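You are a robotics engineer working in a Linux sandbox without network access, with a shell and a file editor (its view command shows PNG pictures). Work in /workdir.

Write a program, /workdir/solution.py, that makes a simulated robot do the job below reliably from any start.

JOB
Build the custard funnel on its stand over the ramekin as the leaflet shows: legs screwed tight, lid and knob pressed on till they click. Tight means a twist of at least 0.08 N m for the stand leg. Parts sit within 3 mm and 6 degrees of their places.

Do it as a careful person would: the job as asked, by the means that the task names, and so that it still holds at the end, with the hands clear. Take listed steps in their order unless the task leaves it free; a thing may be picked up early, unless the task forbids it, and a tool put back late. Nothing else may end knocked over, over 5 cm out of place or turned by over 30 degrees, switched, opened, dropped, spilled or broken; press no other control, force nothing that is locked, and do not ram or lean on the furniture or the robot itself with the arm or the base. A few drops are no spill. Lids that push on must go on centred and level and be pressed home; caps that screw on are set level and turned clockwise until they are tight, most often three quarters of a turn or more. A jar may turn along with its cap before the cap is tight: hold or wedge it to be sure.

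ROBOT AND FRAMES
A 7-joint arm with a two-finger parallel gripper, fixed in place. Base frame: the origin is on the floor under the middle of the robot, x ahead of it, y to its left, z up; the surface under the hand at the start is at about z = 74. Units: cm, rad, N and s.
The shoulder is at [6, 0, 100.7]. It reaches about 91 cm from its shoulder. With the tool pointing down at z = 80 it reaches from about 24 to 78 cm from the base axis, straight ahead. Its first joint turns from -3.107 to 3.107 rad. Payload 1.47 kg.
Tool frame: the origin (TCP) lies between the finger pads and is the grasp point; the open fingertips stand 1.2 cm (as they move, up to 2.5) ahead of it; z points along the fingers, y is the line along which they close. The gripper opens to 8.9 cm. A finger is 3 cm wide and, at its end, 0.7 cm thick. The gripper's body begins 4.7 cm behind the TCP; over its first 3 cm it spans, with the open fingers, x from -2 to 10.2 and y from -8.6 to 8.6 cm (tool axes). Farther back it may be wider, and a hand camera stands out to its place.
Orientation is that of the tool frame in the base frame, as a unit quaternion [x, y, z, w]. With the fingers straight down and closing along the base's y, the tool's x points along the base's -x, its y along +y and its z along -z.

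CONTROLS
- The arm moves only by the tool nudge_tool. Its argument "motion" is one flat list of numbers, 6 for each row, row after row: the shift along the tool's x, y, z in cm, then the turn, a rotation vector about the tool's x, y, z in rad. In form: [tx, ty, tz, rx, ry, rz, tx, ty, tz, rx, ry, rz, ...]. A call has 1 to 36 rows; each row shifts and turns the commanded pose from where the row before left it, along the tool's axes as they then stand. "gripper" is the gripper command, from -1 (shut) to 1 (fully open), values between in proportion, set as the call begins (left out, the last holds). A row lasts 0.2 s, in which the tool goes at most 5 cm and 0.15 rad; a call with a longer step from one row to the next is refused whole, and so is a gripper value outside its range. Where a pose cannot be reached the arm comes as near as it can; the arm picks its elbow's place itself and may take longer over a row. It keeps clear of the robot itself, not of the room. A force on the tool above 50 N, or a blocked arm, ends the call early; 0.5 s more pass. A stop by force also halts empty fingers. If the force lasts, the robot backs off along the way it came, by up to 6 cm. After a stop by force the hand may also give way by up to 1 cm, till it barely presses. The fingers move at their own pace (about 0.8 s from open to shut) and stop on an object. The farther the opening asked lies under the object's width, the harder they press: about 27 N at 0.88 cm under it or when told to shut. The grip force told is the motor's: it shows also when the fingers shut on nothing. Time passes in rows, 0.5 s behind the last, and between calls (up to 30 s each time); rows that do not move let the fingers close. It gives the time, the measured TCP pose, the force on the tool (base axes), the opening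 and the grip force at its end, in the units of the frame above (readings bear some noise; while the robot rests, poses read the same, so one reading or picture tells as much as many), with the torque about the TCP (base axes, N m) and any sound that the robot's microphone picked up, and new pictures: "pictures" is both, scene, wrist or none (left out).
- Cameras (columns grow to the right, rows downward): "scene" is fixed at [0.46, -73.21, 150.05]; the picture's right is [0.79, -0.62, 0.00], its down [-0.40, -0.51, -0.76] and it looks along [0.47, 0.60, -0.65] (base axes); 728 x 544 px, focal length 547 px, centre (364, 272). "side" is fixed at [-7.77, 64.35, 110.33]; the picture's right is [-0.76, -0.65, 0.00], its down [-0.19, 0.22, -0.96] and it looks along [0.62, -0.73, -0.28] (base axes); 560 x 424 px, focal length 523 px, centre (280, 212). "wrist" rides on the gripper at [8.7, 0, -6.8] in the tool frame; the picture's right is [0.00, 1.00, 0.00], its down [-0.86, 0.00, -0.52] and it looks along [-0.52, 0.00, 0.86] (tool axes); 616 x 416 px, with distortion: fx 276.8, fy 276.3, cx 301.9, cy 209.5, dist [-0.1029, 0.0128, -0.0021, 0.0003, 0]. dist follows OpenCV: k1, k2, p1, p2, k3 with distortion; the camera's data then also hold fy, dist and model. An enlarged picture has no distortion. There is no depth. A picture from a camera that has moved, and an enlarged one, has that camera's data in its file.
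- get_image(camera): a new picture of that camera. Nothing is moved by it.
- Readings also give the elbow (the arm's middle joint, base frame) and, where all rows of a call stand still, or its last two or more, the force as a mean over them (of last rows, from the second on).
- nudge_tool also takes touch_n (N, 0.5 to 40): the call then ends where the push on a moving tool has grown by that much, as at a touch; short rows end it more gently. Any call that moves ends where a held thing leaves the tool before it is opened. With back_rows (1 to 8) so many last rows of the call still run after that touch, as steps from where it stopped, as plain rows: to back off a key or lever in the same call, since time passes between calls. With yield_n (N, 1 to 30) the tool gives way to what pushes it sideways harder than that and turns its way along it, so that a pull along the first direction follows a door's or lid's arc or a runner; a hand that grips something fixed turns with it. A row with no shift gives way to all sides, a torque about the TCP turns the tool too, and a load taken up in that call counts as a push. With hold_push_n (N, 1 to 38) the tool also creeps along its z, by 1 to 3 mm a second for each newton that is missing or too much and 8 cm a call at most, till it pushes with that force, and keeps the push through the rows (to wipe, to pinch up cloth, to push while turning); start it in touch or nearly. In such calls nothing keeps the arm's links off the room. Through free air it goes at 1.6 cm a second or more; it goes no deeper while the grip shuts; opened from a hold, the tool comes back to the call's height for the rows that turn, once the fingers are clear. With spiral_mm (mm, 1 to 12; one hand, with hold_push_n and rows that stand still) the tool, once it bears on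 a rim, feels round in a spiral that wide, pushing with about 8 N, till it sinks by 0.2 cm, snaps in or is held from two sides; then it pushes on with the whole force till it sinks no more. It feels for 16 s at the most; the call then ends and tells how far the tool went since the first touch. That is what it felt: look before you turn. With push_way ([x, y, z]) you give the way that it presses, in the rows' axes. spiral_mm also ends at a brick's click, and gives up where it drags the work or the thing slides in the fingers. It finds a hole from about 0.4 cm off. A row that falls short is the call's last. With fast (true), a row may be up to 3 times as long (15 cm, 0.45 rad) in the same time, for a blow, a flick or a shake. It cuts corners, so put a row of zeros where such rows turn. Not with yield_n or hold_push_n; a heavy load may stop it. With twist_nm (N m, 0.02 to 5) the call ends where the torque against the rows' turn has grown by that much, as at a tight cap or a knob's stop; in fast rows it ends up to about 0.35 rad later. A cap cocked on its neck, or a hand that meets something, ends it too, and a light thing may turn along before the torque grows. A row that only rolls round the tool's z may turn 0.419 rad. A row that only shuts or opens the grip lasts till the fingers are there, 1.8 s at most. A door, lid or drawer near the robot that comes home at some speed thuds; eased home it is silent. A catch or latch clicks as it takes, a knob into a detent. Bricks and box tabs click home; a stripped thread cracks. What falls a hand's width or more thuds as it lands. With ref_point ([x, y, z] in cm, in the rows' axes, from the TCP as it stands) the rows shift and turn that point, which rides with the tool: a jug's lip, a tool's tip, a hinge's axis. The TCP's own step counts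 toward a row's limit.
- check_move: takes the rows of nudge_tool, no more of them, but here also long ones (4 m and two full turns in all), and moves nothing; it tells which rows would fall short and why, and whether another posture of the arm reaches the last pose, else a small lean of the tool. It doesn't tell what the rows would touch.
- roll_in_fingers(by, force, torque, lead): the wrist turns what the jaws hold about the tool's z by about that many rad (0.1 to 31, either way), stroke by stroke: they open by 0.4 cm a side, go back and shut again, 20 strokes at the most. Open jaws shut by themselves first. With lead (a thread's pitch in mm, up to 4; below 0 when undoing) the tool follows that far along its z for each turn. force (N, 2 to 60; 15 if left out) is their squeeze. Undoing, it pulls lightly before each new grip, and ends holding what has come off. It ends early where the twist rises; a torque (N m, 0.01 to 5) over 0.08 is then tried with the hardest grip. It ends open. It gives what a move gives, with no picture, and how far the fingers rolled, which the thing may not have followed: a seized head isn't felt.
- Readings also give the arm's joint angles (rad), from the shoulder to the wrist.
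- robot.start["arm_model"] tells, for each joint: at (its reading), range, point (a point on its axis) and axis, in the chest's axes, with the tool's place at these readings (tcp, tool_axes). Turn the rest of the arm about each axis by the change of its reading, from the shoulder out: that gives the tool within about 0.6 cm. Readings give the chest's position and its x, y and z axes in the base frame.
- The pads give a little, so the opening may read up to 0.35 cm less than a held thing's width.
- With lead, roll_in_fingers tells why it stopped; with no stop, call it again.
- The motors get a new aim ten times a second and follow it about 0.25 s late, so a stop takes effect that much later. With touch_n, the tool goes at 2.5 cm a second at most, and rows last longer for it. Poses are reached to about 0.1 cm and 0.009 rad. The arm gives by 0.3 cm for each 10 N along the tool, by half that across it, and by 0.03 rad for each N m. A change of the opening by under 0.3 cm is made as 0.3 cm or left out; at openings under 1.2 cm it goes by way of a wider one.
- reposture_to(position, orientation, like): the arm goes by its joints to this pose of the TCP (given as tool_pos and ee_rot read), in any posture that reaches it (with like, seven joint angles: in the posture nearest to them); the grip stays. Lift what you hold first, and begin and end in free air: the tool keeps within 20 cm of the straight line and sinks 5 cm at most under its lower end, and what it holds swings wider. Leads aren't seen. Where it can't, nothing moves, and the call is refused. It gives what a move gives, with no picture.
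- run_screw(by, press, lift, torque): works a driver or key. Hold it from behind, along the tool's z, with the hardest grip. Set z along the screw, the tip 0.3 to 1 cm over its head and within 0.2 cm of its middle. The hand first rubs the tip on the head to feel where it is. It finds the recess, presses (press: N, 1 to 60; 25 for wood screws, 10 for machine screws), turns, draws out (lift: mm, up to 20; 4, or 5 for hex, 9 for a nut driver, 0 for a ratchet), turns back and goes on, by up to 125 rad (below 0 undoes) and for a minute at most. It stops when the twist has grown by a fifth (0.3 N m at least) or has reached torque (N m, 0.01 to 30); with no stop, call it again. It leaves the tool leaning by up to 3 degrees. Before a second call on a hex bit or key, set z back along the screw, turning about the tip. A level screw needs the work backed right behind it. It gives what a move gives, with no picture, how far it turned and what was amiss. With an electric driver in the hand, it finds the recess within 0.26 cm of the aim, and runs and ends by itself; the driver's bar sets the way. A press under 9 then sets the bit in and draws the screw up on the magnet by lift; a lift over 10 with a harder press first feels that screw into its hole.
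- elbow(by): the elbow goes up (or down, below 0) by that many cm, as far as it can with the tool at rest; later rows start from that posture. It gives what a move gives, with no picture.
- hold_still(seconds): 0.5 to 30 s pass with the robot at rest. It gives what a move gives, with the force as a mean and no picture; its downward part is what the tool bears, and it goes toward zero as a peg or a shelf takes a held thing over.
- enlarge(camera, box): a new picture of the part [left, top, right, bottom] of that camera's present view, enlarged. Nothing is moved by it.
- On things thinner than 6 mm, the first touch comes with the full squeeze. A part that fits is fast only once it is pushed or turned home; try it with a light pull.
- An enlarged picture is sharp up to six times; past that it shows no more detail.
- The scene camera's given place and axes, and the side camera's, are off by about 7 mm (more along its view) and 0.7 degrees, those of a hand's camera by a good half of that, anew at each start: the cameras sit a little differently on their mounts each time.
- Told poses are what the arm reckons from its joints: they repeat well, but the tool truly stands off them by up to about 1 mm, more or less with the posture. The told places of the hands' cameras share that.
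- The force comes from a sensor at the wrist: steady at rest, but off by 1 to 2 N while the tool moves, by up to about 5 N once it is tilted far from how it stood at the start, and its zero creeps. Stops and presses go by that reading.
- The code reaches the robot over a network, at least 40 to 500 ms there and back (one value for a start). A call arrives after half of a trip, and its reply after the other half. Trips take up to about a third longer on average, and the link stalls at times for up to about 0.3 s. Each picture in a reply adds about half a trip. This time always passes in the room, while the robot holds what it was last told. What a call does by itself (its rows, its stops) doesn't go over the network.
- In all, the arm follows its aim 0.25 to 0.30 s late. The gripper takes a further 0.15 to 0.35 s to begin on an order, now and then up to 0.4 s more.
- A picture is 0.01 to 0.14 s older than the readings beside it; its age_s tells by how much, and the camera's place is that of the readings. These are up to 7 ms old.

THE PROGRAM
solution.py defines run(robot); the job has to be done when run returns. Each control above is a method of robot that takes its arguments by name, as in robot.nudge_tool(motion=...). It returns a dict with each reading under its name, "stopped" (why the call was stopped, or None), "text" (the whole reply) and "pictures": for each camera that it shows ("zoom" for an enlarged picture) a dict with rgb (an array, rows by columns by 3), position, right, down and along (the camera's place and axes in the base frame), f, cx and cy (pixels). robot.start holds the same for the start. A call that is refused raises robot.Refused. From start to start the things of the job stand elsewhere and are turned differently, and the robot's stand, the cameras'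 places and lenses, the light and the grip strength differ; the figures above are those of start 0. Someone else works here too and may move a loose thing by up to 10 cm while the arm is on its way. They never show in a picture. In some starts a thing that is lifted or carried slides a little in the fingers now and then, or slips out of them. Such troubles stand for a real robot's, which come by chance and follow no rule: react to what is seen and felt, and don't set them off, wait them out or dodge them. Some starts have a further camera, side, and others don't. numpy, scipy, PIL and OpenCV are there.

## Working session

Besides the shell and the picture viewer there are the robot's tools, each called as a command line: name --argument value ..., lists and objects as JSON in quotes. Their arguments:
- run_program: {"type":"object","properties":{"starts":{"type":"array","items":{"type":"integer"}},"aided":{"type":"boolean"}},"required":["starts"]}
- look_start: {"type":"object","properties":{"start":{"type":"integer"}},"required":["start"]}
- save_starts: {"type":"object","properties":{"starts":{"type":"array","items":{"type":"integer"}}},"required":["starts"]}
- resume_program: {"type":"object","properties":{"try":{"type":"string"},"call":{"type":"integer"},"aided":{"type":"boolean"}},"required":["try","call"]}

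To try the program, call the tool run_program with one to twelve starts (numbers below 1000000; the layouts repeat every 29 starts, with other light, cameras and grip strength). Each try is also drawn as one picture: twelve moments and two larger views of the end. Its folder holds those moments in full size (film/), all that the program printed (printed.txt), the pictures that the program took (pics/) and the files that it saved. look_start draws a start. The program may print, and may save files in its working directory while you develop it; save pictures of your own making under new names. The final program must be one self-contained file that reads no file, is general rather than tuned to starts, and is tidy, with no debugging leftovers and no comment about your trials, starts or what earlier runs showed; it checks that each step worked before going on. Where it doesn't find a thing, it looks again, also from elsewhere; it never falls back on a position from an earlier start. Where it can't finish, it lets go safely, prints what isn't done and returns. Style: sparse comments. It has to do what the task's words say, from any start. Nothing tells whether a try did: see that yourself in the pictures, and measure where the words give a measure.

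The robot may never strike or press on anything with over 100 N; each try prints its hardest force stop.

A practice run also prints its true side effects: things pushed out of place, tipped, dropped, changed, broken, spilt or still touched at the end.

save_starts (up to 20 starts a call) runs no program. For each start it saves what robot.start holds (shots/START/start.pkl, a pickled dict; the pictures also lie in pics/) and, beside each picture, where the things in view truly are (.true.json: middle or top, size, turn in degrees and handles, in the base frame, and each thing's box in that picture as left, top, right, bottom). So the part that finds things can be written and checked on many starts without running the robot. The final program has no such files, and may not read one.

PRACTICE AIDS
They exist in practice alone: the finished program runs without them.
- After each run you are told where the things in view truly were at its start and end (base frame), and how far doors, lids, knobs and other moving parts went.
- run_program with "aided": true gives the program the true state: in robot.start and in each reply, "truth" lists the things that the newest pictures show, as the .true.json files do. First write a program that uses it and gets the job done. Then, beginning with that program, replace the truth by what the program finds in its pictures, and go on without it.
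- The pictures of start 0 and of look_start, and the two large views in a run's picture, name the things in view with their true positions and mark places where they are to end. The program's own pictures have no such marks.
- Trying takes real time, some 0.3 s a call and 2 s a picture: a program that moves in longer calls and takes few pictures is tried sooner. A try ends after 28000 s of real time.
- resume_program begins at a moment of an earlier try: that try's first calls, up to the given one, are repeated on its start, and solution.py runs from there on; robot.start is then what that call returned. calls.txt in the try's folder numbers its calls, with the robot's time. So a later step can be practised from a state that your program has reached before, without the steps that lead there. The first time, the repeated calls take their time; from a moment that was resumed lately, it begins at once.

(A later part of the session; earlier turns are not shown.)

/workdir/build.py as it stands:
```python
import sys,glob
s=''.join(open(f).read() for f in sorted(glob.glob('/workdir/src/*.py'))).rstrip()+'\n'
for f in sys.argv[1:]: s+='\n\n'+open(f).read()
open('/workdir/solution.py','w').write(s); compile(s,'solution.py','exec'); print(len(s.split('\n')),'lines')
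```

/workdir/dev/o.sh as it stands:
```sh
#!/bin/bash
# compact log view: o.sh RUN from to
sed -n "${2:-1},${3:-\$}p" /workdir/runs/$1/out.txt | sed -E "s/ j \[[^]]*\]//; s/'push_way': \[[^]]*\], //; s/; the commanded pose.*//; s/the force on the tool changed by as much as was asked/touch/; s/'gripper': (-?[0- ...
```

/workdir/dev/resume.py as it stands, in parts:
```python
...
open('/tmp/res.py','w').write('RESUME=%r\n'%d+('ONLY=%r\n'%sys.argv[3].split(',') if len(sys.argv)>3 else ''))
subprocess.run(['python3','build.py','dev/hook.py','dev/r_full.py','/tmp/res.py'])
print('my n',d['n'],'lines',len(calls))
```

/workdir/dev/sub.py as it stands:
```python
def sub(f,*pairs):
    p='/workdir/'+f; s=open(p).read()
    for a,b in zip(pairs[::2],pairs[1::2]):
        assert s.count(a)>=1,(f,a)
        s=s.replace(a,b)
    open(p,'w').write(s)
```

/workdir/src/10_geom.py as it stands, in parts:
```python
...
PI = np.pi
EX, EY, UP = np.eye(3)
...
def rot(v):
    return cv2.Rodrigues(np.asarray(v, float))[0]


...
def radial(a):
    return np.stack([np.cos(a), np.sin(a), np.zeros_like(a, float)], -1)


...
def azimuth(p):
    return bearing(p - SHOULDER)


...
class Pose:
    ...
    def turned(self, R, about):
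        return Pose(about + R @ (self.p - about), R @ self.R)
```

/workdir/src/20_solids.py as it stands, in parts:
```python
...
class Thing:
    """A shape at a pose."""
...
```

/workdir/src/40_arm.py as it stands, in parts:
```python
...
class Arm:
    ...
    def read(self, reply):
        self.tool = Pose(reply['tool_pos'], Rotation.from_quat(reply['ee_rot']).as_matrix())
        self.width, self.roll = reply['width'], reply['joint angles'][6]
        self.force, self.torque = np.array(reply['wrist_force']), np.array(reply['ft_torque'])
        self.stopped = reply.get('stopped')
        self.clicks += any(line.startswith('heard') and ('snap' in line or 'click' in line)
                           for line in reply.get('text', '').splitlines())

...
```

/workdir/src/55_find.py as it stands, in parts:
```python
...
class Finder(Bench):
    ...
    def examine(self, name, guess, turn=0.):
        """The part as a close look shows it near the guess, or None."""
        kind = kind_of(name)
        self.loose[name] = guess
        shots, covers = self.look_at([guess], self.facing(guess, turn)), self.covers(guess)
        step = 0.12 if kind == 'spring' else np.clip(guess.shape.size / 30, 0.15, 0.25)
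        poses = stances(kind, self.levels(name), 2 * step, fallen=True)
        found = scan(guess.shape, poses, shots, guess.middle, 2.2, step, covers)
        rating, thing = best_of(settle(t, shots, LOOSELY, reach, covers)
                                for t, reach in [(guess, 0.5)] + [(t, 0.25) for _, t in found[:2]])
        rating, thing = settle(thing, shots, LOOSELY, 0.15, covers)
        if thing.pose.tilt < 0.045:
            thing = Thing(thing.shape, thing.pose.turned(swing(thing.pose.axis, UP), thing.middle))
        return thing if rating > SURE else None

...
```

```bash
cd /workdir && python3 - <<'EOF'
exec(open('dev/sub.py').read())
sub('src/55_find.py',"""        if thing.pose.tilt < 0.045:
""","""        if kind == 'spring' and thing.pose.axis @ (UP - 0.5 * radial(azimuth(thing.middle))) < 0:
            thing = Thing(thing.shape, thing.pose.turned(rot(PI * thing.pose.R[:, 0]), thing.middle))
        if thing.pose.tilt < 0.045:
""")
sub('dev/r_full.py','MAXT=4','MAXT=7')
EOF
python3 build.py dev/hook.py dev/r_full.py; nproc
```

```text
1569 lines
2
```

run_program --starts '[30,32,37,38,42,43,45,48]' --aided true

```text
start 30: the program ran to its end; ended at 612 s after 337 calls; force stops 0; side effects: funnel leg is still touched; picture: runs/019_start30/film.png
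truly, at the start (base frame, cm): stand foot middle [37.4, 38.5, 75.1], turned 10.0 degrees; orange ramekin middle [16.9, 46.0, 77.3], turned -45.0 degrees; stand ring middle [11.2, 62.2, 76.3], turned -45.0 degrees; steel funnel middle [26.7, 56.0, 80.8], turned -45.0 degrees; plunger middle [59.6, 34.9, 82.4], turned -45.0 degrees; strainer disc middle [53.7, 29.3, 76.6], turned 165.0 degrees; coil spring middle [73.2, 12.9, 76.5], turned 96.0 degrees; spring collar middle [68.8, 25.7, 76.1], turned -45.0 degrees; finger bar middle [61.4, 21.1, 76.2], turned -45.0 degrees; stand leg middle [17.6, 75.7, 82.7], turned -45.0 degrees; stand leg middle [21.9, 71.4, 82.7], turned -45.0 degrees; stand leg middle [26.1, 67.2, 82.7], turned -45.0 degrees; funnel lid middle [62.8, 3.8, 76.1], turned 149.0 degrees; plunger knob middle [67.9, 32.7, 76.4], turned -2.0 degrees; funnel valve board middle [59.3, 18.9, 75.6], turned -45.0 degrees
truly, at the end (base frame, cm): stand foot middle [35.9, 37.2, 75.1], turned 5.0 degrees; orange ramekin middle [35.9, 37.2, 77.6], turned -83.0 degrees; stand ring middle [11.2, 62.2, 76.3], turned -45.0 degrees; steel funnel middle [26.7, 56.0, 80.8], turned -45.0 degrees; plunger middle [59.6, 34.9, 82.4], turned -45.0 degrees; strainer disc middle [53.7, 29.3, 76.6], turned 165.0 degrees; coil spring middle [73.2, 12.9, 76.5], turned 96.0 degrees; spring collar middle [68.8, 25.7, 76.1], turned -45.0 degrees; finger bar middle [61.4, 21.1, 76.2], turned -45.0 degrees; stand leg middle [17.6, 75.7, 82.7], turned -45.0 degrees; stand leg middle [30.3, 33.5, 84.3], turned -101.0 degrees; stand leg middle [35.4, 43.8, 83.1], turned 114.0 degrees; funnel lid middle [62.8, 3.8, 76.1], turned 149.0 degrees; plunger knob middle [67.9, 32.7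, 76.4], turned -2.0 degrees; funnel stand board middle [17.6, 59.4, 76.7], turned -45.0 degrees; funnel valve board middle [59.3, 18.9, 75.6], turned -45.0 degrees
leg 2: it does not go down
leg 2: it does not go down
leg 2: it does not go down
leg 2: it does not go down
leg 2: it does not go down
leg 2: it does not go down
leg 2: it does not go down

start 32: the program ran to its end; ended at 898 s after 413 calls; force stops 0; side effects: none; picture: runs/019_start32/film.png
truly, at the start (base frame, cm): stand foot middle [39.6, -4.5, 75.1], turned -90.0 degrees; orange ramekin middle [32.7, 12.5, 77.3], turned 161.0 degrees; stand ring middle [43.1, 28.1, 76.3], turned -89.0 degrees; steel funnel middle [50.0, 13.0, 80.8], turned -89.0 degrees; plunger middle [57.1, -20.9, 82.4], turned -92.0 degrees; strainer disc middle [32.8, -25.3, 76.6], turned -163.0 degrees; coil spring middle [62.5, -42.6, 74.6], turned -92.0 degrees; spring collar middle [56.6, -33.9, 76.1], turned -92.0 degrees; finger bar middle [48.2, -31.5, 76.2], turned -92.0 degrees; stand leg middle [57.1, 33.5, 82.7], turned -89.0 degrees; stand leg middle [57.2, 27.5, 82.7], turned -89.0 degrees; stand leg middle [57.3, 21.5, 82.7], turned -89.0 degrees; funnel lid middle [51.3, -42.9, 76.1], turned 175.0 degrees; plunger knob middle [64.7, -40.1, 75.5], turned -178.0 degrees; funnel stand board middle [45.8, 21.7, 76.7], turned -89.0 degrees; funnel leaflet middle [74.9, 1.1, 87.3], turned -87.0 degrees
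truly, at the end (base frame, cm): stand foot middle [39.6, -4.5, 75.1], turned -90.0 degrees; orange ramekin middle [39.6, -4.5, 77.6], turned 122.0 degrees; stand ring middle [40.7, -4.5, 89.8], turned -90.0 degrees; steel funnel middle [39.8, -4.5, 86.6], turned -113.0 degrees; plunger middle [39.9, -4.5, 88.6], turned -90.0 degrees; strainer disc middle [39.8, -4.5, 90.0], turned -142.0 degrees; coil spring middle [39.9, -4.5, 89.6], turned -68.0 degrees; spring collar middle [39.9, -4.4, 91.6], turned -71.0 degrees; finger bar middle [39.9, -4.5, 94.4], turned -90.0 degrees; stand leg middle [36.4, -10.2, 83.1], turned -31.0 degrees; stand leg middle [36.3, 1.2, 83.1], turned 60.0 degrees; stand leg middle [46.2, -4.4, 83.1], turned 60.0 degrees; funnel lid middle [39.8, -4.5, 92.7], turned -149.0 degrees; plunger knob middle [39.9, -4.5, 96.4], turned -131.0 degrees; funnel valve board middle [45.2, -31.4, 75.6], turned -92.0 degrees
spring: the fingers met something
The funnel is built.

start 37: the program ran to its end; ended at 990 s after 416 calls; force stops 0; side effects: none; picture: runs/019_start37/film.png
truly, at the start (base frame, cm): stand foot middle [48.7, -10.7, 75.1], turned -112.0 degrees; orange ramekin middle [33.3, 9.7, 77.3], turned 35.0 degrees; stand ring middle [42.6, 24.9, 76.3], turned -91.0 degrees; steel funnel middle [48.7, 9.4, 80.8], turned -91.0 degrees; plunger middle [57.2, -30.0, 82.4], turned -93.0 degrees; strainer disc middle [32.9, -30.7, 76.6], turned 159.0 degrees; coil spring middle [51.1, -53.0, 76.5], turned -158.0 degrees; spring collar middle [56.5, -43.0, 76.1], turned -93.0 degrees; finger bar middle [48.1, -40.6, 76.2], turned -93.0 degrees; stand leg middle [56.7, 29.5, 82.7], turned -91.0 degrees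; stand leg middle [56.6, 23.6, 82.7], turned -91.0 degrees; stand leg middle [56.4, 17.6, 82.7], turned -91.0 degrees; funnel lid middle [31.1, -46.9, 76.1], turned -2.0 degrees; plunger knob middle [68.8, -48.2, 75.2], turned -80.0 degrees; funnel valve board middle [45.1, -40.5, 75.6], turned -93.0 degrees
truly, at the end (base frame, cm): stand foot middle [48.7, -10.8, 75.1], turned -113.0 degrees; orange ramekin middle [48.7, -10.8, 77.6], turned -30.0 degrees; stand ring middle [47.9, -11.4, 89.8], turned 127.0 degrees; steel funnel middle [48.6, -10.8, 86.6], turned -128.0 degrees; plunger middle [48.6, -10.8, 88.6], turned -60.0 degrees; strainer disc middle [48.6, -10.7, 90.0], turned -152.0 degrees; coil spring middle [48.6, -10.8, 89.6], turned -123.0 degrees; spring collar middle [48.6, -10.8, 91.6], turned -57.0 degrees; finger bar middle [48.6, -10.7, 94.4], turned -53.0 degrees; stand leg middle [54.8, -13.3, 83.1], turned -25.0 degrees; stand leg middle [43.4, -14.8, 83.1], turned 36.0 degrees; stand leg middle [47.8, -4.2, 83.1], turned 54.0 degrees; funnel lid middle [48.6, -10.8, 92.7], turned 63.0 degrees; plunger knob middle [48.7, -10.8, 96.4], turned -16.0 degrees; funnel valve board middle [45.1, -40.5, 75.6], turned -93.0 degrees; funnel leaflet middle [78.4, -10.1, 87.3], turned -80.0 degrees
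The funnel is built.

start 38: the program ran to its end; ended at 934 s after 410 calls; force stops 0; side effects: none; picture: runs/019_start38/film.png
truly, at the start (base frame, cm): stand foot middle [34.0, 40.8, 75.1], turned 64.0 degrees; orange ramekin middle [10.8, 44.8, 77.3], turned 123.0 degrees; stand ring middle [6.4, 61.1, 76.3], turned -44.0 degrees; steel funnel middle [22.0, 55.1, 80.8], turned -44.0 degrees; plunger middle [53.0, 34.9, 82.4], turned -47.0 degrees; strainer disc middle [42.8, 24.9, 76.6], turned -162.0 degrees; coil spring middle [37.9, 11.1, 76.5], turned 151.0 degrees; spring collar middle [61.9, 25.4, 76.1], turned -47.0 degrees; finger bar middle [54.4, 21.1, 76.2], turned -47.0 degrees; stand leg middle [12.5, 74.6, 82.7], turned -44.0 degrees; stand leg middle [16.9, 70.5, 82.7], turned -44.0 degrees; stand leg middle [21.2, 66.3, 82.7], turned -44.0 degrees; funnel lid middle [70.7, 21.0, 76.0], turned -23.0 degrees; plunger knob middle [63.7, 10.7, 76.4], turned 174.0 degrees; funnel valve board middle [52.2, 19.0, 75.6], turned -47.0 degrees
truly, at the end (base frame, cm): stand foot middle [34.0, 40.8, 75.1], turned 65.0 degrees; orange ramekin middle [33.9, 40.9, 77.6], turned 70.0 degrees; stand ring middle [34.8, 41.4, 89.8], turned -55.0 degrees; steel funnel middle [34.0, 40.9, 86.6], turned -54.0 degrees; plunger middle [34.0, 40.9, 88.6], turned -34.0 degrees; strainer disc middle [34.0, 40.9, 90.0], turned -128.0 degrees; coil spring middle [34.0, 40.9, 89.6], turned 172.0 degrees; spring collar middle [34.0, 40.9, 91.6], turned -25.0 degrees; finger bar middle [34.0, 40.9, 94.4], turned 124.0 degrees; stand leg middle [34.5, 34.2, 83.1], turned 58.0 degrees; stand leg middle [28.0, 43.6, 83.1], turned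 35.0 degrees; stand leg middle [39.4, 44.5, 83.1], turned 52.0 degrees; funnel lid middle [34.0, 40.9, 92.7], turned 25.0 degrees; plunger knob middle [34.0, 41.0, 96.4], turned -134.0 degrees; funnel leaflet middle [59.5, 54.8, 87.3], turned -37.0 degrees; funnel valve board middle [52.2, 19.0, 75.6], turned -47.0 degrees
The funnel is built.

start 42: the program ran to its end; ended at 946 s after 418 calls; force stops 0; side effects: none; picture: runs/019_start42/film.png
truly, at the start (base frame, cm): stand foot middle [47.1, 32.4, 75.1], turned -131.0 degrees; orange ramekin middle [17.2, 33.8, 77.3], turned 125.0 degrees; stand ring middle [15.6, 51.5, 76.3], turned -48.0 degrees; steel funnel middle [30.7, 44.5, 80.8], turned -48.0 degrees; plunger middle [62.8, 24.4, 82.4], turned -43.0 degrees; strainer disc middle [45.5, 8.9, 76.6], turned 60.0 degrees; coil spring middle [87.8, 11.7, 75.6], turned 145.0 degrees; spring collar middle [72.3, 15.5, 76.1], turned -43.0 degrees; finger bar middle [65.0, 10.7, 76.2], turned -43.0 degrees; stand leg middle [22.8, 64.6, 82.7], turned -48.0 degrees; stand leg middle [26.8, 60.2, 82.7], turned -48.0 degrees; stand leg middle [30.8, 55.7, 82.7], turned -48.0 degrees; funnel lid middle [72.8, 1.1, 76.1], turned 65.0 degrees; plunger knob middle [59.2, -9.6, 76.4], turned 56.0 degrees; funnel stand board middle [21.9, 48.4, 76.7], turned -48.0 degrees
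truly, at the end (base frame, cm): stand foot middle [47.1, 32.4, 75.1], turned -131.0 degrees; orange ramekin middle [47.0, 32.4, 77.6], turned 96.0 degrees; stand ring middle [47.3, 33.4, 89.8], turned -10.0 degrees; steel funnel middle [47.1, 32.4, 86.6], turned -62.0 degrees; plunger middle [47.2, 32.4, 88.7], turned -31.0 degrees; strainer disc middle [47.1, 32.4, 90.0], turned 95.0 degrees; coil spring middle [47.1, 32.4, 89.6], turned 175.0 degrees; spring collar middle [47.2, 32.5, 91.6], turned -35.0 degrees; finger bar middle [47.1, 32.4, 94.4], turned 110.0 degrees; stand leg middle [52.1, 28.1, 83.1], turned 31.0 degrees; stand leg middle [40.9, 30.2, 83.1], turned 80.0 degrees; stand leg middle [48.3, 38.9, 83.1], turned 95.0 degrees; funnel lid middle [47.1, 32.4, 92.7], turned 94.0 degrees; plunger knob middle [47.2, 32.4, 96.4], turned 104.0 degrees; funnel leaflet middle [58.2, 54.0, 87.3], turned -46.0 degrees; funnel stand board middle [21.9, 48.4, 76.7], turned -48.0 degrees
The funnel is built.

start 43: the program ran to its end; ended at 867 s after 399 calls; force stops 0; side effects: none; picture: runs/019_start43/film.png
truly, at the start (base frame, cm): stand foot middle [51.4, 27.3, 75.1], turned -48.0 degrees; orange ramekin middle [30.8, 32.1, 77.3], turned -44.0 degrees; stand ring middle [24.7, 48.2, 76.3], turned -44.0 degrees; steel funnel middle [40.3, 42.4, 80.8], turned -44.0 degrees; plunger middle [70.4, 20.4, 82.4], turned -40.0 degrees; strainer disc middle [55.5, 4.8, 76.6], turned 151.0 degrees; coil spring middle [77.2, -4.9, 76.5], turned -37.0 degrees; spring collar middle [80.3, 12.0, 76.1], turned -40.0 degrees; finger bar middle [73.3, 6.8, 76.2], turned -40.0 degrees; stand leg middle [30.8, 61.8, 82.7], turned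 -44.0 degrees; stand leg middle [35.2, 57.7, 82.7], turned -44.0 degrees; stand leg middle [39.5, 53.5, 82.7], turned -44.0 degrees; funnel lid middle [68.8, -8.3, 76.1], turned 39.0 degrees; plunger knob middle [87.7, 2.3, 76.4], turned 129.0 degrees; funnel stand board middle [31.2, 45.6, 76.7], turned -44.0 degrees
truly, at the end (base frame, cm): stand foot middle [51.3, 27.3, 75.1], turned -48.0 degrees; orange ramekin middle [51.3, 27.3, 77.6], turned -92.0 degrees; stand ring middle [52.1, 28.0, 89.8], turned -48.0 degrees; steel funnel middle [51.6, 27.3, 86.6], turned -46.0 degrees; plunger middle [51.6, 27.3, 88.6], turned -24.0 degrees; strainer disc middle [51.6, 27.3, 90.0], turned 175.0 degrees; coil spring middle [51.7, 27.3, 89.6], turned 3.0 degrees; spring collar middle [51.7, 27.3, 91.6], turned -46.0 degrees; finger bar middle [51.6, 27.4, 94.4], turned -48.0 degrees; stand leg middle [52.8, 20.8, 83.1], turned 86.0 degrees; stand leg middle [45.1, 29.3, 83.1], turned 105.0 degrees; stand leg middle [56.2, 31.7, 83.1], turned 83.0 degrees; funnel lid middle [51.6, 27.3, 92.7], turned 81.0 degrees; plunger knob middle [51.7, 27.3, 96.4], turned 175.0 degrees; funnel stand board middle [31.2, 45.6, 76.7], turned -44.0 degrees; funnel leaflet middle [74.9, 44.9, 87.3], turned -51.0 degrees
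The funnel is built.

start 45: the program ran to its end; ended at 476 s after 290 calls; force stops 0; side effects: funnel leg is still touched; picture: runs/019_start45/film.png
truly, at the start (base frame, cm): stand foot middle [48.3, -8.3, 75.1], turned -87.0 degrees; orange ramekin middle [29.4, 7.8, 77.3], turned 12.0 degrees; stand ring middle [41.3, 25.3, 76.3], turned -92.0 degrees; steel funnel middle [47.2, 9.8, 80.8], turned -92.0 degrees; plunger middle [56.8, -27.5, 82.4], turned -90.0 degrees; strainer disc middle [29.8, -29.2, 76.6], turned 36.0 degrees; coil spring middle [52.6, -50.8, 76.5], turned 4.0 degrees; spring collar middle [56.8, -40.5, 76.1], turned -90.0 degrees; finger bar middle [48.3, -38.5, 76.2], turned -90.0 degrees; stand leg middle [55.6, 29.7, 82.7], turned -92.0 degrees; stand leg middle [55.3, 23.7, 82.7], turned -92.0 degrees; stand leg middle [55.1, 17.7, 82.7], turned -92.0 degrees; funnel lid middle [32.9, -53.9, 75.8], turned -42.0 degrees; plunger knob middle [65.6, -43.5, 75.5], turned 169.0 degrees; funnel valve board middle [45.3, -38.5, 75.6], turned -90.0 degrees; funnel leaflet middle [77.4, -10.9, 87.3], turned -84.0 degrees
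truly, at the end (base frame, cm): stand foot middle [48.8, -8.0, 75.1], turned -85.0 degrees; orange ramekin middle [48.6, -8.0, 77.6], turned -6.0 degrees; stand ring middle [41.3, 25.3, 76.3], turned -92.0 degrees; steel funnel middle [47.2, 9.8, 80.8], turned -92.0 degrees; plunger middle [56.8, -27.5, 82.4], turned -90.0 degrees; strainer disc middle [29.8, -29.2, 76.6], turned 36.0 degrees; coil spring middle [52.6, -50.8, 76.5], turned 4.0 degrees; spring collar middle [56.8, -40.5, 76.1], turned -90.0 degrees; finger bar middle [48.3, -38.5, 76.2], turned -90.0 degrees; stand leg middle [55.6, 29.7, 82.7], turned -92.0 degrees; stand leg middle [55.3, 23.7, 82.7], turned -92.0 degrees; stand leg middle [54.8, -7.5, 84.3], turned -106.0 degrees; funnel lid middle [32.9, -53.9, 75.8], turned -42.0 degrees; plunger knob middle [65.6, -43.5, 75.5], turned 169.0 degrees; funnel leaflet middle [77.4, -10.9, 87.3], turned -84.0 degrees; funnel stand board middle [43.6, 18.7, 76.7], turned -92.0 degrees
leg 1: it does not go down
leg 1: it does not go down
leg 1: it does not go down
leg 1: it does not go down
leg 1: it does not go down
leg 1: it does not go down
leg 1: it does not go down

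start 48: the program ran to its end; ended at 887 s after 406 calls; force stops 0; side effects: funnel leg is still touched; picture: runs/019_start48/film.png
truly, at the start (base frame, cm): stand foot middle [57.0, 30.8, 75.1], turned -47.0 degrees; orange ramekin middle [32.0, 29.0, 77.3], turned -148.0 degrees; stand ring middle [24.8, 46.5, 76.3], turned -42.0 degrees; steel funnel middle [40.6, 41.3, 80.8], turned -42.0 degrees; plunger middle [73.2, 19.5, 82.4], turned -46.0 degrees; strainer disc middle [58.0, 1.7, 76.6], turned -124.0 degrees; coil spring middle [74.6, 12.9, 76.5], turned 15.0 degrees; spring collar middle [82.2, 10.2, 76.1], turned -46.0 degrees; finger bar middle [74.7, 5.7, 76.2], turned -46.0 degrees; stand leg middle [30.4, 60.3, 82.7], turned -42.0 degrees; stand leg middle [34.9, 56.4, 82.7], turned -42.0 degrees; stand leg middle [39.4, 52.4, 82.7], turned -42.0 degrees; funnel lid middle [74.6, -9.0, 76.1], turned -100.0 degrees; plunger knob middle [68.2, 5.6, 76.4], turned -104.0 degrees; funnel valve board middle [72.6, 3.6, 75.6], turned -46.0 degrees
truly, at the end (base frame, cm): stand foot middle [57.2, 31.5, 75.1], turned -48.0 degrees; orange ramekin middle [57.1, 31.4, 77.6], turned 142.0 degrees; stand ring middle [24.8, 46.5, 76.3], turned -42.0 degrees; steel funnel middle [40.6, 41.3, 80.8], turned -42.0 degrees; plunger middle [73.2, 19.5, 82.4], turned -46.0 degrees; strainer disc middle [58.0, 1.7, 76.6], turned -124.0 degrees; coil spring middle [74.6, 12.9, 76.5], turned 15.0 degrees; spring collar middle [82.2, 10.2, 76.1], turned -46.0 degrees; finger bar middle [74.7, 5.7, 76.2], turned -46.0 degrees; stand leg middle [58.5, 25.0, 83.9], turned 43.0 degrees; stand leg middle [51.0, 33.5, 83.1], turned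 84.0 degrees; stand leg middle [62.2, 35.8, 83.1], turned -35.0 degrees; funnel lid middle [74.6, -9.0, 76.1], turned -100.0 degrees; plunger knob middle [68.2, 5.6, 76.4], turned -104.0 degrees; funnel leaflet middle [80.4, 42.5, 87.3], turned -40.0 degrees; funnel valve board middle [72.6, 3.6, 75.6], turned -46.0 degrees
leg 1: it does not go down
leg 1: it does not go down
leg 1: it does not go down
leg 1: it does not go down
leg 1: it does not go down
leg 3: it does not go down
leg 3: it does not go down
```

```bash
cd /workdir; grep -n "== mount" runs/019_start45/out.txt; W=170 dev/o.sh 019_start45 30 85
```

```text
15:== mount ramekin call 23
54:== mount leg 1 call 50
 > fetch ramekin cpu 2.6
 #34 t92.4 n22 [48.02 -4.39 81.68] F [-0.3 0.1 -2.] Mz 0.03 w 0.54 
 > track_stand True 0.60 [48.2 -8.4 75.1] 3.6 err [-0.1 -0.1 0.] tilt 0.0/0 cpu 0.1
 settle ramekin 0.55 [48.21 -8.37 79.59] by [0.06 0. -0.43] err [0.01 0.03 0.19] tilt 3.1/3
 > check_grip ramekin cpu 0.1
 > line_up ramekin 0 [0.02 5.89 0. 0.] cpu 0.4
 #37 t94.0 n1 [48.13 -4.3 81.05] F [0.4 -0.7 -1.4] Mz 0.0 w 0.54 
 #38 t97.3 n17 {'touch_n': 3} [48.03 -4.27 79.95] F [1. 0.7 -0.7] Mz 0.07 w 0.54 ["stopped in row 13: touch
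 #39 t98.2 n1 [47.96 -4.3 80.32] F [-0.1 -0.1 -1.6] Mz 0.0 w 0.54 
 #40 t100.5 n12 {'touch_n': 3} [48.09 -4.21 79.82] F [0. 0.2 -1.7] Mz 0.02 w 0.54 ["stopped in row 8: touch
 #41 t101.5 n1 [48. -4.29 80.26] F [0. -0.6 -1.6] Mz 0.01 w 0.54 
 #42 t103.0 n11 {'touch_n': 3} [48.13 -4.44 80.1] F [0. -0.5 -1.6] Mz 0.01 w 0.54 ["stopped in row 5: touch
 #43 t104.0 n1 [48.17 -4.42 80.56] F [-0.1 -0.3 -1.8] Mz 0.01 w 0.54 
 #44 t106.6 n13 {'touch_n': 3} [48.1 -4.17 79.74] F [-0.1 -0.3 0.] Mz 0.01 w 0.54 ["stopped in row 10: touch
 > lower ramekin cpu 0.0
 #45 t108.1 n1 {g-0.32} [48.1 -4.17 79.74] F [-0.1 -0.3 0.] Mz 0.01 w 2.99 ['mean force: [-0.01, -0.36, -0.04]']
 #46 t109.3 n2 [48. -4.17 83.76] F [0. -0.5 -0.1] Mz 0.01 w 2.99 
 #47 t110.9 n2 {g1.0} [45.34 -1.87 86.18] F [0.1 -0.2 -0.3] Mz 0.0 w 8.87 
 #49 t112.9 n5 {g1.0} [42.93 -13.44 86.25] F [0.1 -0.1 -0.3] Mz 0.01 w 8.87 
 > track_stand 0.5 True 0.67 [48.19 -8.36 75.1] 3.6 err [-0.11 -0.06 0.] tilt 0.0/0 cpu 0.1
 settle ramekin 0.58 [48.16 -8.35 77.72] by [-0.03 0.01 0.12] err [-0.04 -0.05 0.12] tilt 0.6/0
 settle ramekin 0.58 [48.16 -8.35 77.72] by [-0.06 -0.1 -0.11] err [-0.04 -0.05 0.12] tilt 0.6/0
 > inspect ramekin 0.12334096770047154 cpu 0.4
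 > mount ramekin cpu 3.6
== mount leg 1 call 50
 #51 t116.7 n12 {g1.0} [56.8 8.49 100.11] F [0.2 -0.2 -0.4] Mz 0.01 w 8.87 
 #53 t119.2 n7 {g1.0} [50.33 25.72 100.19] F [0.1 -0.2 -0.3] Mz 0.02 w 8.87 
 settle leg 0.51 [55.01 17.64 82.73] by [0.13 -0.03 0.03] err [-0.09 -0.06 0.03] tilt 0.1/0
 settle leg 0.51 [55.01 17.64 82.72] by [-0.12 -0.03 0.02] err [-0.09 -0.06 0.02] tilt 0.1/0
 settle leg 0.04 [52.72 19.28 82.88] by [0.09 -0.14 0.18] err [-2.38 1.58 0.18] tilt 1.1/0
 settle leg 0.51 [55.01 17.64 82.72] by [-0. 0. -0.01] err [-0.09 -0.06 0.02] tilt 0.1/0
 > examine leg 1 0 cpu 1.8
 > choose_hold leg 1 cost 0.24 lean 0.00 head -0.39 open 3.2 contact [0. 0. 1.04] cpu 0.6
 #55 t123.5 n5 {g-0.28} [55.05 17.59 94.37] F [0.2 0. -0.3] Mz 0.01 w 3.16 
 settle leg 0.52 [55.01 17.65 82.72] by [-0.01 0. -0.] err [-0.09 -0.05 0.02] tilt 0.0/0
 #57 t128.8 n21 {'touch_n': 4} [55.06 17.67 88.64] F [0.2 -0.3 -0.1] Mz 0.02 w 3.16 
 #58 t130.3 n1 {g-1.0} [55.06 17.67 88.66] F [0.2 -0.3 -0.1] Mz 0.02 w 1.39 ['mean force: [0.2, -0.23, -0.13]']
 #59 t131.2 n1 [55.05 17.65 88.96] F [0.2 -0.2 -0.9] Mz 0.02 w 1.39 
 #60 t134.9 n15 {'touch_n': 6} [54.99 17.67 93.76] F [0.2 -0.3 -0.9] Mz 0.01 w 1.39 
 > fetch leg 1 cpu 2.6
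 #61 t141.6 n29 [54.69 -7.86 95.91] F [0.4 -0.1 -0.9] Mz 0.02 w 1.39 
 > track_stand True 0.67 [48.19 -8.37 75.1] 3.5 err [-0.11 -0.07 0.] tilt 0.0/0 cpu 0.1
 #63 t145.1 n12 [54.79 -7.98 91.55] F [0. -0.2 -0.8] Mz 0.01 w 1.39 
 > track_stand True 0.66 [48.2 -8.36 75.1] 3.5 err [-0.1 -0.06 0.] tilt 0.0/0 cpu 0.1
 settle leg 0.55 [54.67 -7.92 85.57] by [-0.15 0.11 -0.04] err [-0.03 -0.02 0.87] tilt 1.8/0
 > check_grip leg 1 cpu 0.1
 > line_up leg 1 0 [0.2 3.53 0. 4.32] cpu 0.5
 #66 t146.6 n1 [54.81 -7.8 90.76] F [0.2 -0.6 -1.] Mz 0.01 w 1.39 
 #67 t148.2 n18 {'touch_n': 3} [54.8 -7.9 90.47] F [2.7 0. -4.6] Mz 0.01 w 1.39 ["stopped in row 4: touch
 #68 t149.2 n1 [54.73 -7.92 91.05] F [0.2 -0.2 -0.9] Mz 0.01 w 1.39 
 #69 t151.2 n20 {'touch_n': 3} [54.84 -7.84 90.47] F [0.2 -0.4 -0.3] Mz 0.01 w 1.39 ["stopped in row 7: touch
 #70 t152.3 n1 [54.79 -7.8 90.88] F [0.3 -0.2 -1.3] Mz 0.01 w 1.39 
 #71 t154.2 n20 {'touch_n': 3} [54.85 -7.99 90.74] F [0.4 -0.3 -0.1] Mz 0.02 w 1.39 ["stopped in row 6: touch
 #72 t155.1 n1 [54.81 -8. 91.23] F [0.1 -0.3 -0.6] Mz 0.02 w 1.39 
 #73 t157.4 n22 {'touch_n': 3} [54.87 -7.74 90.46] F [0. 0.3 -1.6] Mz 0.01 w 1.39 ["stopped in row 8: touch
 #74 t158.5 n1 [54.87 -7.77 90.97] F [0.3 -0.1 -1.1] Mz 0.01 w 1.39 
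```

```bash
cd /workdir && for s in 30 32 37 38 42 43 45 48; do echo "--- $s"; grep -B1 "> check_grip" runs/019_start$s/out.txt | grep settle | sed -E 's/ +/ /g; s/\[ /[/g; s/ \]/]/g; s/settle //; s/\[[^]]*\] by/by/' | awk '{printf "%s | ", $0} END {print ""}' | cut -c1-900; done
```

```text
--- 30
 ramekin 0.54 by [-0.05 0.04 0.01] err [0.03 -0.02 0.03] tilt 1.0/2 |  leg 0.64 by [0.01 -0.12 -0.01] err [0.06 -0.1 -0.02] tilt 0.3/0 |  leg 0.49 by [-0.16 -0.18 -0.01] err [0.07 -0.09 1.76] tilt 1.8/3 |  leg 0.52 by [-0.31 0.05 -0.03] err [0.16 -0.18 1.81] tilt 2.7/1 |  leg 0.55 by [-0.15 0.19 0.01] err [0.1 -0.24 1.14] tilt 2.4/2 |  leg 0.53 by [-0.01 0.09 0.05] err [-0.05 -0.07 1.28] tilt 1.7/0 |  leg 0.54 by [0.06 0.11 -0.01] err [-0. -0.1 1.24] tilt 1.3/1 |  leg 0.53 by [0.08 0.08 -0.01] err [-0.02 -0.05 1.53] tilt 1.4/0 |  leg 0.52 by [0.02 -0.02 -0.01] err [-0.06 -0.17 1.51] tilt 0.3/0 | 
--- 32
 ramekin 0.56 by [0.26 -0.03 0.08] err [0.09 -0. 0.04] tilt 1.7/3 |  leg 0.69 by [0.11 -0.08 0.1] err [0.03 -0.1 0.07] tilt 0.6/0 |  leg 0.63 by [0.08 -0.01 0.14] err [-0. 0.01 0.05] tilt 0.7/0 |  leg 0.62 by [0.04 -0.07 0.11] err [0.07 -0.04 0.05] tilt 0.3/0 |  ring 0.60 by [0.12 0.04 0.03] err [-0.03 -0.04 0.04] tilt 0.3/0 |  funnel 0.60 by [-0.05 0.01 -0.01] err [-0. 0.06 -0.08] tilt 0.6/0 |  plunger 0.56 by [0.02 0.07 0.03] err [0.08 0.01 0.01] tilt 0.4/0 |  strainer 0.60 by [0. 0.01 -0.05] err [-0.05 -0.01 0.04] tilt 0.6/0 |  spring 0.45 by [0.09 -0. 0.07] err [0.15 -0.04 0.12] tilt 0.3/180 |  collar 0.52 by [-0.05 -0.06 -0.02] err [0.02 -0.01 -0.] tilt 0.6/1 |  lid 0.61 by [0.04 -0.03 0.02] err [-0.04 -0.08 0.] tilt 0.7/1 |  bar 0.70 by [0.11 0. -0.04] err [0.03 0.04 0.03] tilt 1.0/0 |  knob 0.63 by [-0.05 -0.02 -0.09] err [-0.08 -0.02 -0.13] tilt 1.0/0 | 
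--- 37
 ramekin 0.60 by [0.15 -0.09 -0.03] err [0.09 0.01 0.18] tilt 2.0/3 |  leg 0.65 by [-0.08 -0.11 -0.13] err [-0.04 -0.1 0.16] tilt 0.3/0 |  leg 0.68 by [-0.01 -0.09 0.11] err [0.01 -0.17 0.06] tilt 0.4/0 |  leg 0.71 by [-0.06 -0.06 -0.01] err [-0.08 -0.15 0.03] tilt 0.3/0 |  ring 0.60 by [0.13 -0.05 0.03] err [-0.01 0.02 0.04] tilt 0.4/0 |  funnel 0.62 by [-0. 0.09 -0.07] err [-0.06 -0.03 0.04] tilt 0.4/0 |  plunger 0.55 by [-0.01 -0.05 0.11] err [0.01 -0.03 0.06] tilt 0.7/1 |  strainer 0.65 by [-0.07 -0.07 -0.] err [-0.06 -0. 0.06] tilt 0.5/0 |  spring 0.34 by [0.01 -0.03 -0.04] err [0.08 -0.04 -0.04] tilt 0.7/0 |  collar 0.50 by [-0.09 -0.04 -0.03] err [-0.01 -0.06 0.08] tilt 0.7/1 |  lid 0.64 by [-0.08 -0.03 0.04] err [0.02 -0.05 0.1] tilt 0.4/0 |  bar 0.69 by [-0.02 -0.02 -0.] err [-0.01 -0.03 0.06] tilt 0.3/0 |  knob 0.51 by [-0.1 -0.06 -0.04] err [-0.14 -0.15 -0.01] tilt 0.7/3 | 
--- 38
 ramekin 0.58 by [0.08 0.06 0.04] err [0.13 0.03 0.1] tilt 1.8/2 |  leg 0.60 by [0.1 0.06 0.13] err [0.02 0.04 0.1] tilt 0.5/0 |  leg 0.63 by [0.13 0.1 0.09] err [-0.01 0.03 0.11] tilt 0.9/0 |  leg 0.65 by [0.16 0.01 0.12] err [0.07 0.03 0.11] tilt 0.6/0 |  ring 0.58 by [0.1 0.2 -0.03] err [0.02 0.01 0.03] tilt 0.3/0 |  funnel 0.62 by [-0.01 -0.09 -0.04] err [0.03 0.01 -0.] tilt 1.5/1 |  plunger 0.59 by [-0.02 0.03 0.02] err [0.05 0.13 0.03] tilt 0.4/0 |  strainer 0.65 by [0.04 -0.01 0.02] err [0.08 0. 0.04] tilt 0.6/0 |  spring 0.31 by [0.03 -0.02 -0.01] err [-0. 0.09 -0.06] tilt 1.2/0 |  collar 0.54 by [-0.02 -0.05 -0.03] err [0.03 0.03 0.01] tilt 0.5/0 |  lid 0.61 by [0.13 -0.03 -0.03] err [0.09 0.02 0.02] tilt 0.6/0 |  bar 0.64 by [0.09 0.03 0.01] err [0.08 -0.02 -0.08] tilt 0.5/0 |  knob 0.59 by [0. -0.04 0.03] err [-0.01 -0.06 -0.11] tilt 0.4/0 | 
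--- 42
 ramekin 0.52 by [0.19 0.26 -0.3] err [0.1 0.17 0.1] tilt 2.3/2 |  leg 0.62 by [0.17 0.08 0.13] err [-0.02 0.01 0.18] tilt 0.6/0 |  leg 0.61 by [0.18 0.06 0.15] err [0.01 0.1 0.09] tilt 0.9/0 |  leg 0.62 by [0.12 0.06 0.09] err [0.02 0.07 0.04] tilt 0.1/0 |  ring 0.57 by [0.06 0.13 0.02] err [0.06 0.02 0.07] tilt 0.3/0 |  funnel 0.59 by [-0.13 0.16 -0.29] err [0.03 0.07 0.04] tilt 1.4/1 |  plunger 0.52 by [-0.06 0.06 0.07] err [0.07 0.1 -0.02] tilt 0.6/0 |  strainer 0.59 by [-0.01 -0.03 -0.03] err [-0.01 0.05 -0.02] tilt 0.3/0 |  spring 0.39 by [0.01 0.04 -0.05] err [0.06 0.11 -0.26] tilt 2.2/0 |  collar 0.47 by [-0.11 0.08 0.08] err [-0.08 0.01 -0.18] tilt 0.7/0 |  lid 0.65 by [-0. 0.04 0.02] err [0.08 0.06 0.01] tilt 0.4/0 |  bar 0.63 by [0.05 0.06 -0.08] err [0.03 -0.03 -0.14] tilt 0.8/2 |  knob 0.58 by [-0.04 0.02 -0.06] err [-0.11 0.03 -0.1] tilt 1.2/1 | 
--- 43
 ramekin 0.63 by [0.06 0.17 -0.01] err [-0.1 0.09 0.03] tilt 2.5/3 |  leg 0.68 by [-0.06 -0. -0.04] err [0.03 0.03 0.01] tilt 0.6/0 |  leg 0.68 by [-0.08 0.07 -0.03] err [-0.03 0.07 -0.06] tilt 0.5/0 |  leg 0.66 by [-0.05 0.06 0.01] err [0.04 0.02 -0.13] tilt 0.7/0 |  ring 0.58 by [-0.06 0.15 -0.] err [-0.08 0.06 -0.02] tilt 0.6/0 |  funnel 0.59 by [-0.15 -0.03 -0.11] err [-0.11 0.01 -0.01] tilt 0.7/0 |  plunger 0.55 by [-0.05 0.07 -0.02] err [-0.09 0.13 0.05] tilt 0.0/0 |  strainer 0.65 by [-0.02 0.06 -0.05] err [-0.17 -0.03 0.03] tilt 0.1/0 |  spring 0.36 by [-0.02 0.06 -0.03] err [-0.06 0.03 -0.05] tilt 0.4/0 |  collar 0.52 by [-0.04 0.03 -0.02] err [-0.12 0. 0.01] tilt 0.5/1 |  lid 0.66 by [0.02 0.11 0.03] err [-0.14 0.03 0.05] tilt 0.7/0 |  bar 0.72 by [-0.05 -0.05 -0.03] err [-0.12 0.09 -0.] tilt 0.2/0 |  knob 0.59 by [-0.04 0.04 -0.05] err [-0.16 0.04 -0.32] tilt 0.8/0 | 
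--- 45
 ramekin 0.55 by [0.06 0. -0.43] err [0.01 0.03 0.19] tilt 3.1/3 |  leg 0.55 by [-0.15 0.11 -0.04] err [-0.03 -0.02 0.87] tilt 1.8/0 |  leg 0.58 by [-0.03 0.12 0.04] err [-0.05 0.09 0.98] tilt 1.5/0 |  leg 0.58 by [0.02 0.08 -0.05] err [-0.03 0.14 0.96] tilt 0.8/1 |  leg 0.53 by [0.15 0.03 -0.03] err [-0.04 0.12 0.98] tilt 1.9/1 |  leg 0.46 by [0.12 0.01 0.03] err [0.13 0.06 0.98] tilt 1.7/0 |  leg 0.41 by [-0.09 -0. -0.01] err [0.16 -0.05 0.97] tilt 1.0/2 |  leg 0.45 by [-0. -0.02 -0.04] err [0.12 -0.1 1.16] tilt 0.2/2 | 
--- 48
 ramekin 0.60 by [0.08 0.14 -0.01] err [0.12 0.11 0.1] tilt 1.6/2 |  leg 0.66 by [0.1 0.02 -0.07] err [-0.05 0.11 0.22] tilt 1.1/0 |  leg 0.69 by [0.05 0.03 -0.06] err [0.06 0.06 0.2] tilt 0.3/0 |  leg 0.67 by [-0. -0.02 -0.08] err [0.03 0.07 0.21] tilt 0.7/0 |  leg 0.70 by [-0.04 -0. -0.07] err [-0. 0.08 0.18] tilt 0.6/0 |  leg 0.65 by [0.03 0.07 -0.19] err [0.14 0.11 0.25] tilt 0.5/0 |  leg 0.49 by [-0.03 0.04 -0.14] err [0.1 0.12 0.2] tilt 0.1/0 |  leg 0.59 by [0.11 0.06 0.13] err [-0.04 0.07 0.11] tilt 1.0/0 |  leg 0.61 by [0.05 0.09 -0.02] err [-0.1 0.1 0.83] tilt 0.4/0 |  leg 0.63 by [-0.04 0.04 -0.01] err [-0.03 0.19 0.87] tilt 0.4/0 | 
```

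```bash
cd /workdir && grep -n "== mount\|!!" runs/019_start48/out.txt | head -20; n=$(grep -n "line_up leg 1 0" runs/019_start48/out.txt | cut -d: -f1); W=150 dev/o.sh 019_start48 $((n-14)) $((n+30))
```

```text
15:== mount ramekin call 23
48:== mount leg 1 call 44
98:!! leg 1: it does not go down
134:!! leg 1: it does not go down
170:!! leg 1: it does not go down
206:!! leg 1: it does not go down
242:!! leg 1: it does not go down
306:== mount leg 2 call 273
378:== mount leg 3 call 331
428:!! leg 3: it does not go down
464:!! leg 3: it does not go down
 > choose_hold leg 1 cost 0.10 lean 0.00 head -0.16 open 3.2 contact [0. 0. 1.04] cpu 0.3
 #49 t136.3 n5 {g-0.28} [39.46 52.45 94.41] F [-0.5 -0.2 0.4] Mz 0.0 w 3.15 
 settle leg 0.64 [39.49 52.48 82.72] by [0.03 -0.01 -0.] err [0.09 0.08 0.02] tilt 0.0/0
 #51 t142.0 n21 {'touch_n': 4} [39.55 52.48 88.55] F [-0.5 0. 0.1] Mz 0.0 w 3.15 
 #52 t143.7 n1 {g-1.0} [39.54 52.49 88.58] F [-0.4 0.2 0.] Mz 0.01 w 1.4 ['mean force: [-0.41, -0.03, 0.12]']
 #53 t144.9 n1 [39.51 52.49 88.89] F [-0.2 -0.1 -0.6] Mz 0.0 w 1.4 
 #54 t148.8 n15 {'touch_n': 6} [39.56 52.51 93.79] F [-0.5 0.2 -0.4] Mz -0.01 w 1.4 
 > fetch leg 1 cpu 2.2
 #55 t155.7 n29 [61.86 35.39 95.63] F [-0.5 0.1 -0.2] Mz 0.0 w 1.4 
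 > track_stand True 0.65 [57.11 30.87 75.1] 43.1 err [0.11 0.07 0.] tilt 0.0/0 cpu 0.1
 #57 t159.7 n12 [61.91 35.48 91.55] F [-0.5 -0.1 0.2] Mz 0.01 w 1.4 
 > track_stand True 0.64 [57.1 30.87 75.1] 43.1 err [0.1 0.07 0.] tilt 0.0/0 cpu 0.1
 settle leg 0.66 [62.05 35.51 85.62] by [0.1 0.02 -0.07] err [-0.05 0.11 0.22] tilt 1.1/0
 > check_grip leg 1 cpu 0.1
 > line_up leg 1 0 [0.09 1.57 0. 4.71] cpu 0.5
 #60 t162.1 n1 [61.87 35.35 90.72] F [-0.3 0.1 -0.1] Mz 0.0 w 1.4 
 #61 t164.6 n18 {'touch_n': 3} [61.82 35.37 89.76] F [-3.7 -0.9 0.9] Mz 0.0 w 1.4 ["stopped in row 9: touch
 #62 t166.5 n1 [61.83 35.43 90.08] F [-0.5 0.1 -0.1] Mz 0.0 w 1.4 
 #63 t168.5 n14 {'touch_n': 3} [61.81 35.38 89.76] F [-0.5 -0.2 0.1] Mz -0.01 w 1.4 ["stopped in row 6: touch
 #64 t170.4 n1 [61.9 35.31 90.15] F [-0.4 -0.2 -0.5] Mz 0.0 w 1.4 
 #65 t172.6 n14 {'touch_n': 3} [61.84 35.38 89.77] F [-0.5 2.1 0.3] Mz 0.0 w 1.4 ["stopped in row 7: touch
 #66 t174.5 n1 [61.84 35.44 90.3] F [-0.2 0.2 -0.7] Mz 0.0 w 1.4 
 #67 t176.6 n14 {'touch_n': 3} [61.92 35.37 89.8] F [-4.3 -2.2 1.1] Mz 0.01 w 1.4 ["stopped in row 6: touch
 #68 t177.7 n1 [61.97 35.44 90.04] F [-2.4 -1.4 -0.7] Mz -0.02 w 1.4 
 #69 t180.3 n15 {'touch_n': 3} [61.83 35.42 89.79] F [-0.2 -0.1 0.] Mz -0.01 w 1.4 ["stopped in row 8: touch
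 #70 t182.2 n1 [61.86 35.25 90.3] F [-0.3 0.2 -0.3] Mz -0.01 w 1.4 
 #71 t184.2 n15 {'touch_n': 3} [62.02 35.4 89.79] F [-0.4 2. -1.5] Mz -0.01 w 1.4 ["stopped in row 6: touch
 #72 t185.5 n1 [62.12 35.22 90.26] F [-0.2 -0.6 -0.6] Mz -0.01 w 1.4 
 #73 t187.6 n15 {'touch_n': 3} [61.85 35.7 90.09] F [-0.3 0.1 0.6] Mz 0.0 w 1.4 ["stopped in row 6: touch
 #74 t188.7 n1 [61.86 35.67 90.54] F [-0.4 0.2 -0.3] Mz 0.0 w 1.4 
 #75 t191.2 n17 {'touch_n': 3} [61.77 35.14 90.09] F [-0.4 -0.1 0.8] Mz 0.0 w 1.4 ["stopped in row 8: touch
 #76 t192.3 n1 [61.76 35.11 90.55] F [-0.2 0.4 -0.3] Mz -0.01 w 1.4 
 #77 t194.8 n17 {'touch_n': 3} [62.09 35.42 89.82] F [-3.9 -3.1 1.6] Mz 0.01 w 1.4 ["stopped in row 8: touch
 #78 t196.7 n1 [62.14 35.42 90.07] F [-0.3 0.1 -0.3] Mz 0.0 w 1.4 
 #79 t198.7 n15 {'touch_n': 3} [61.64 35.52 90.1] F [-0.3 -0.4 0.6] Mz 0.0 w 1.4 ["stopped in row 6: touch
 #80 t200.6 n1 [61.62 35.53 90.77] F [-0.6 -0.3 -0.1] Mz -0.01 w 1.4 
 #81 t203.3 n17 {'touch_n': 3} [62.07 35.36 89.84] F [3.5 3.1 -2.] Mz 0.0 w 1.4 ["stopped in row 8: touch
 #82 t204.6 n1 [62.04 35.11 90.25] F [-0.6 -0.2 -1.2] Mz 0.0 w 1.4 
 #83 t206.8 n15 {'touch_n': 3} [62.05 35.78 90.1] F [-0.3 -0.2 0.6] Mz 0.0 w 1.4 ["stopped in row 6: touch
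 #84 t207.9 n1 [62. 35.69 90.6] F [-0.5 -0.1 -0.1] Mz 0.0 w 1.4 
 #85 t210.4 n17 {'touch_n': 3} [61.65 35.3 90.09] F [-0.6 -0.1 1.] Mz 0.0 w 1.4 ["stopped in row 8: touch
 #86 t211.4 n1 [61.61 35.29 90.59] F [-0.4 -0.3 -0.5] Mz 0.0 w 1.4 
!! leg 1: it does not go down
 #87 t214.2 n9 [61.66 35.27 99.57] F [-0.5 0.2 -0.5] Mz -0.01 w 1.4 
 #88 t216.5 n6 [61.92 35.37 95.74] F [-0.4 -0.3 0.1] Mz 0.0 w 1.4 
```

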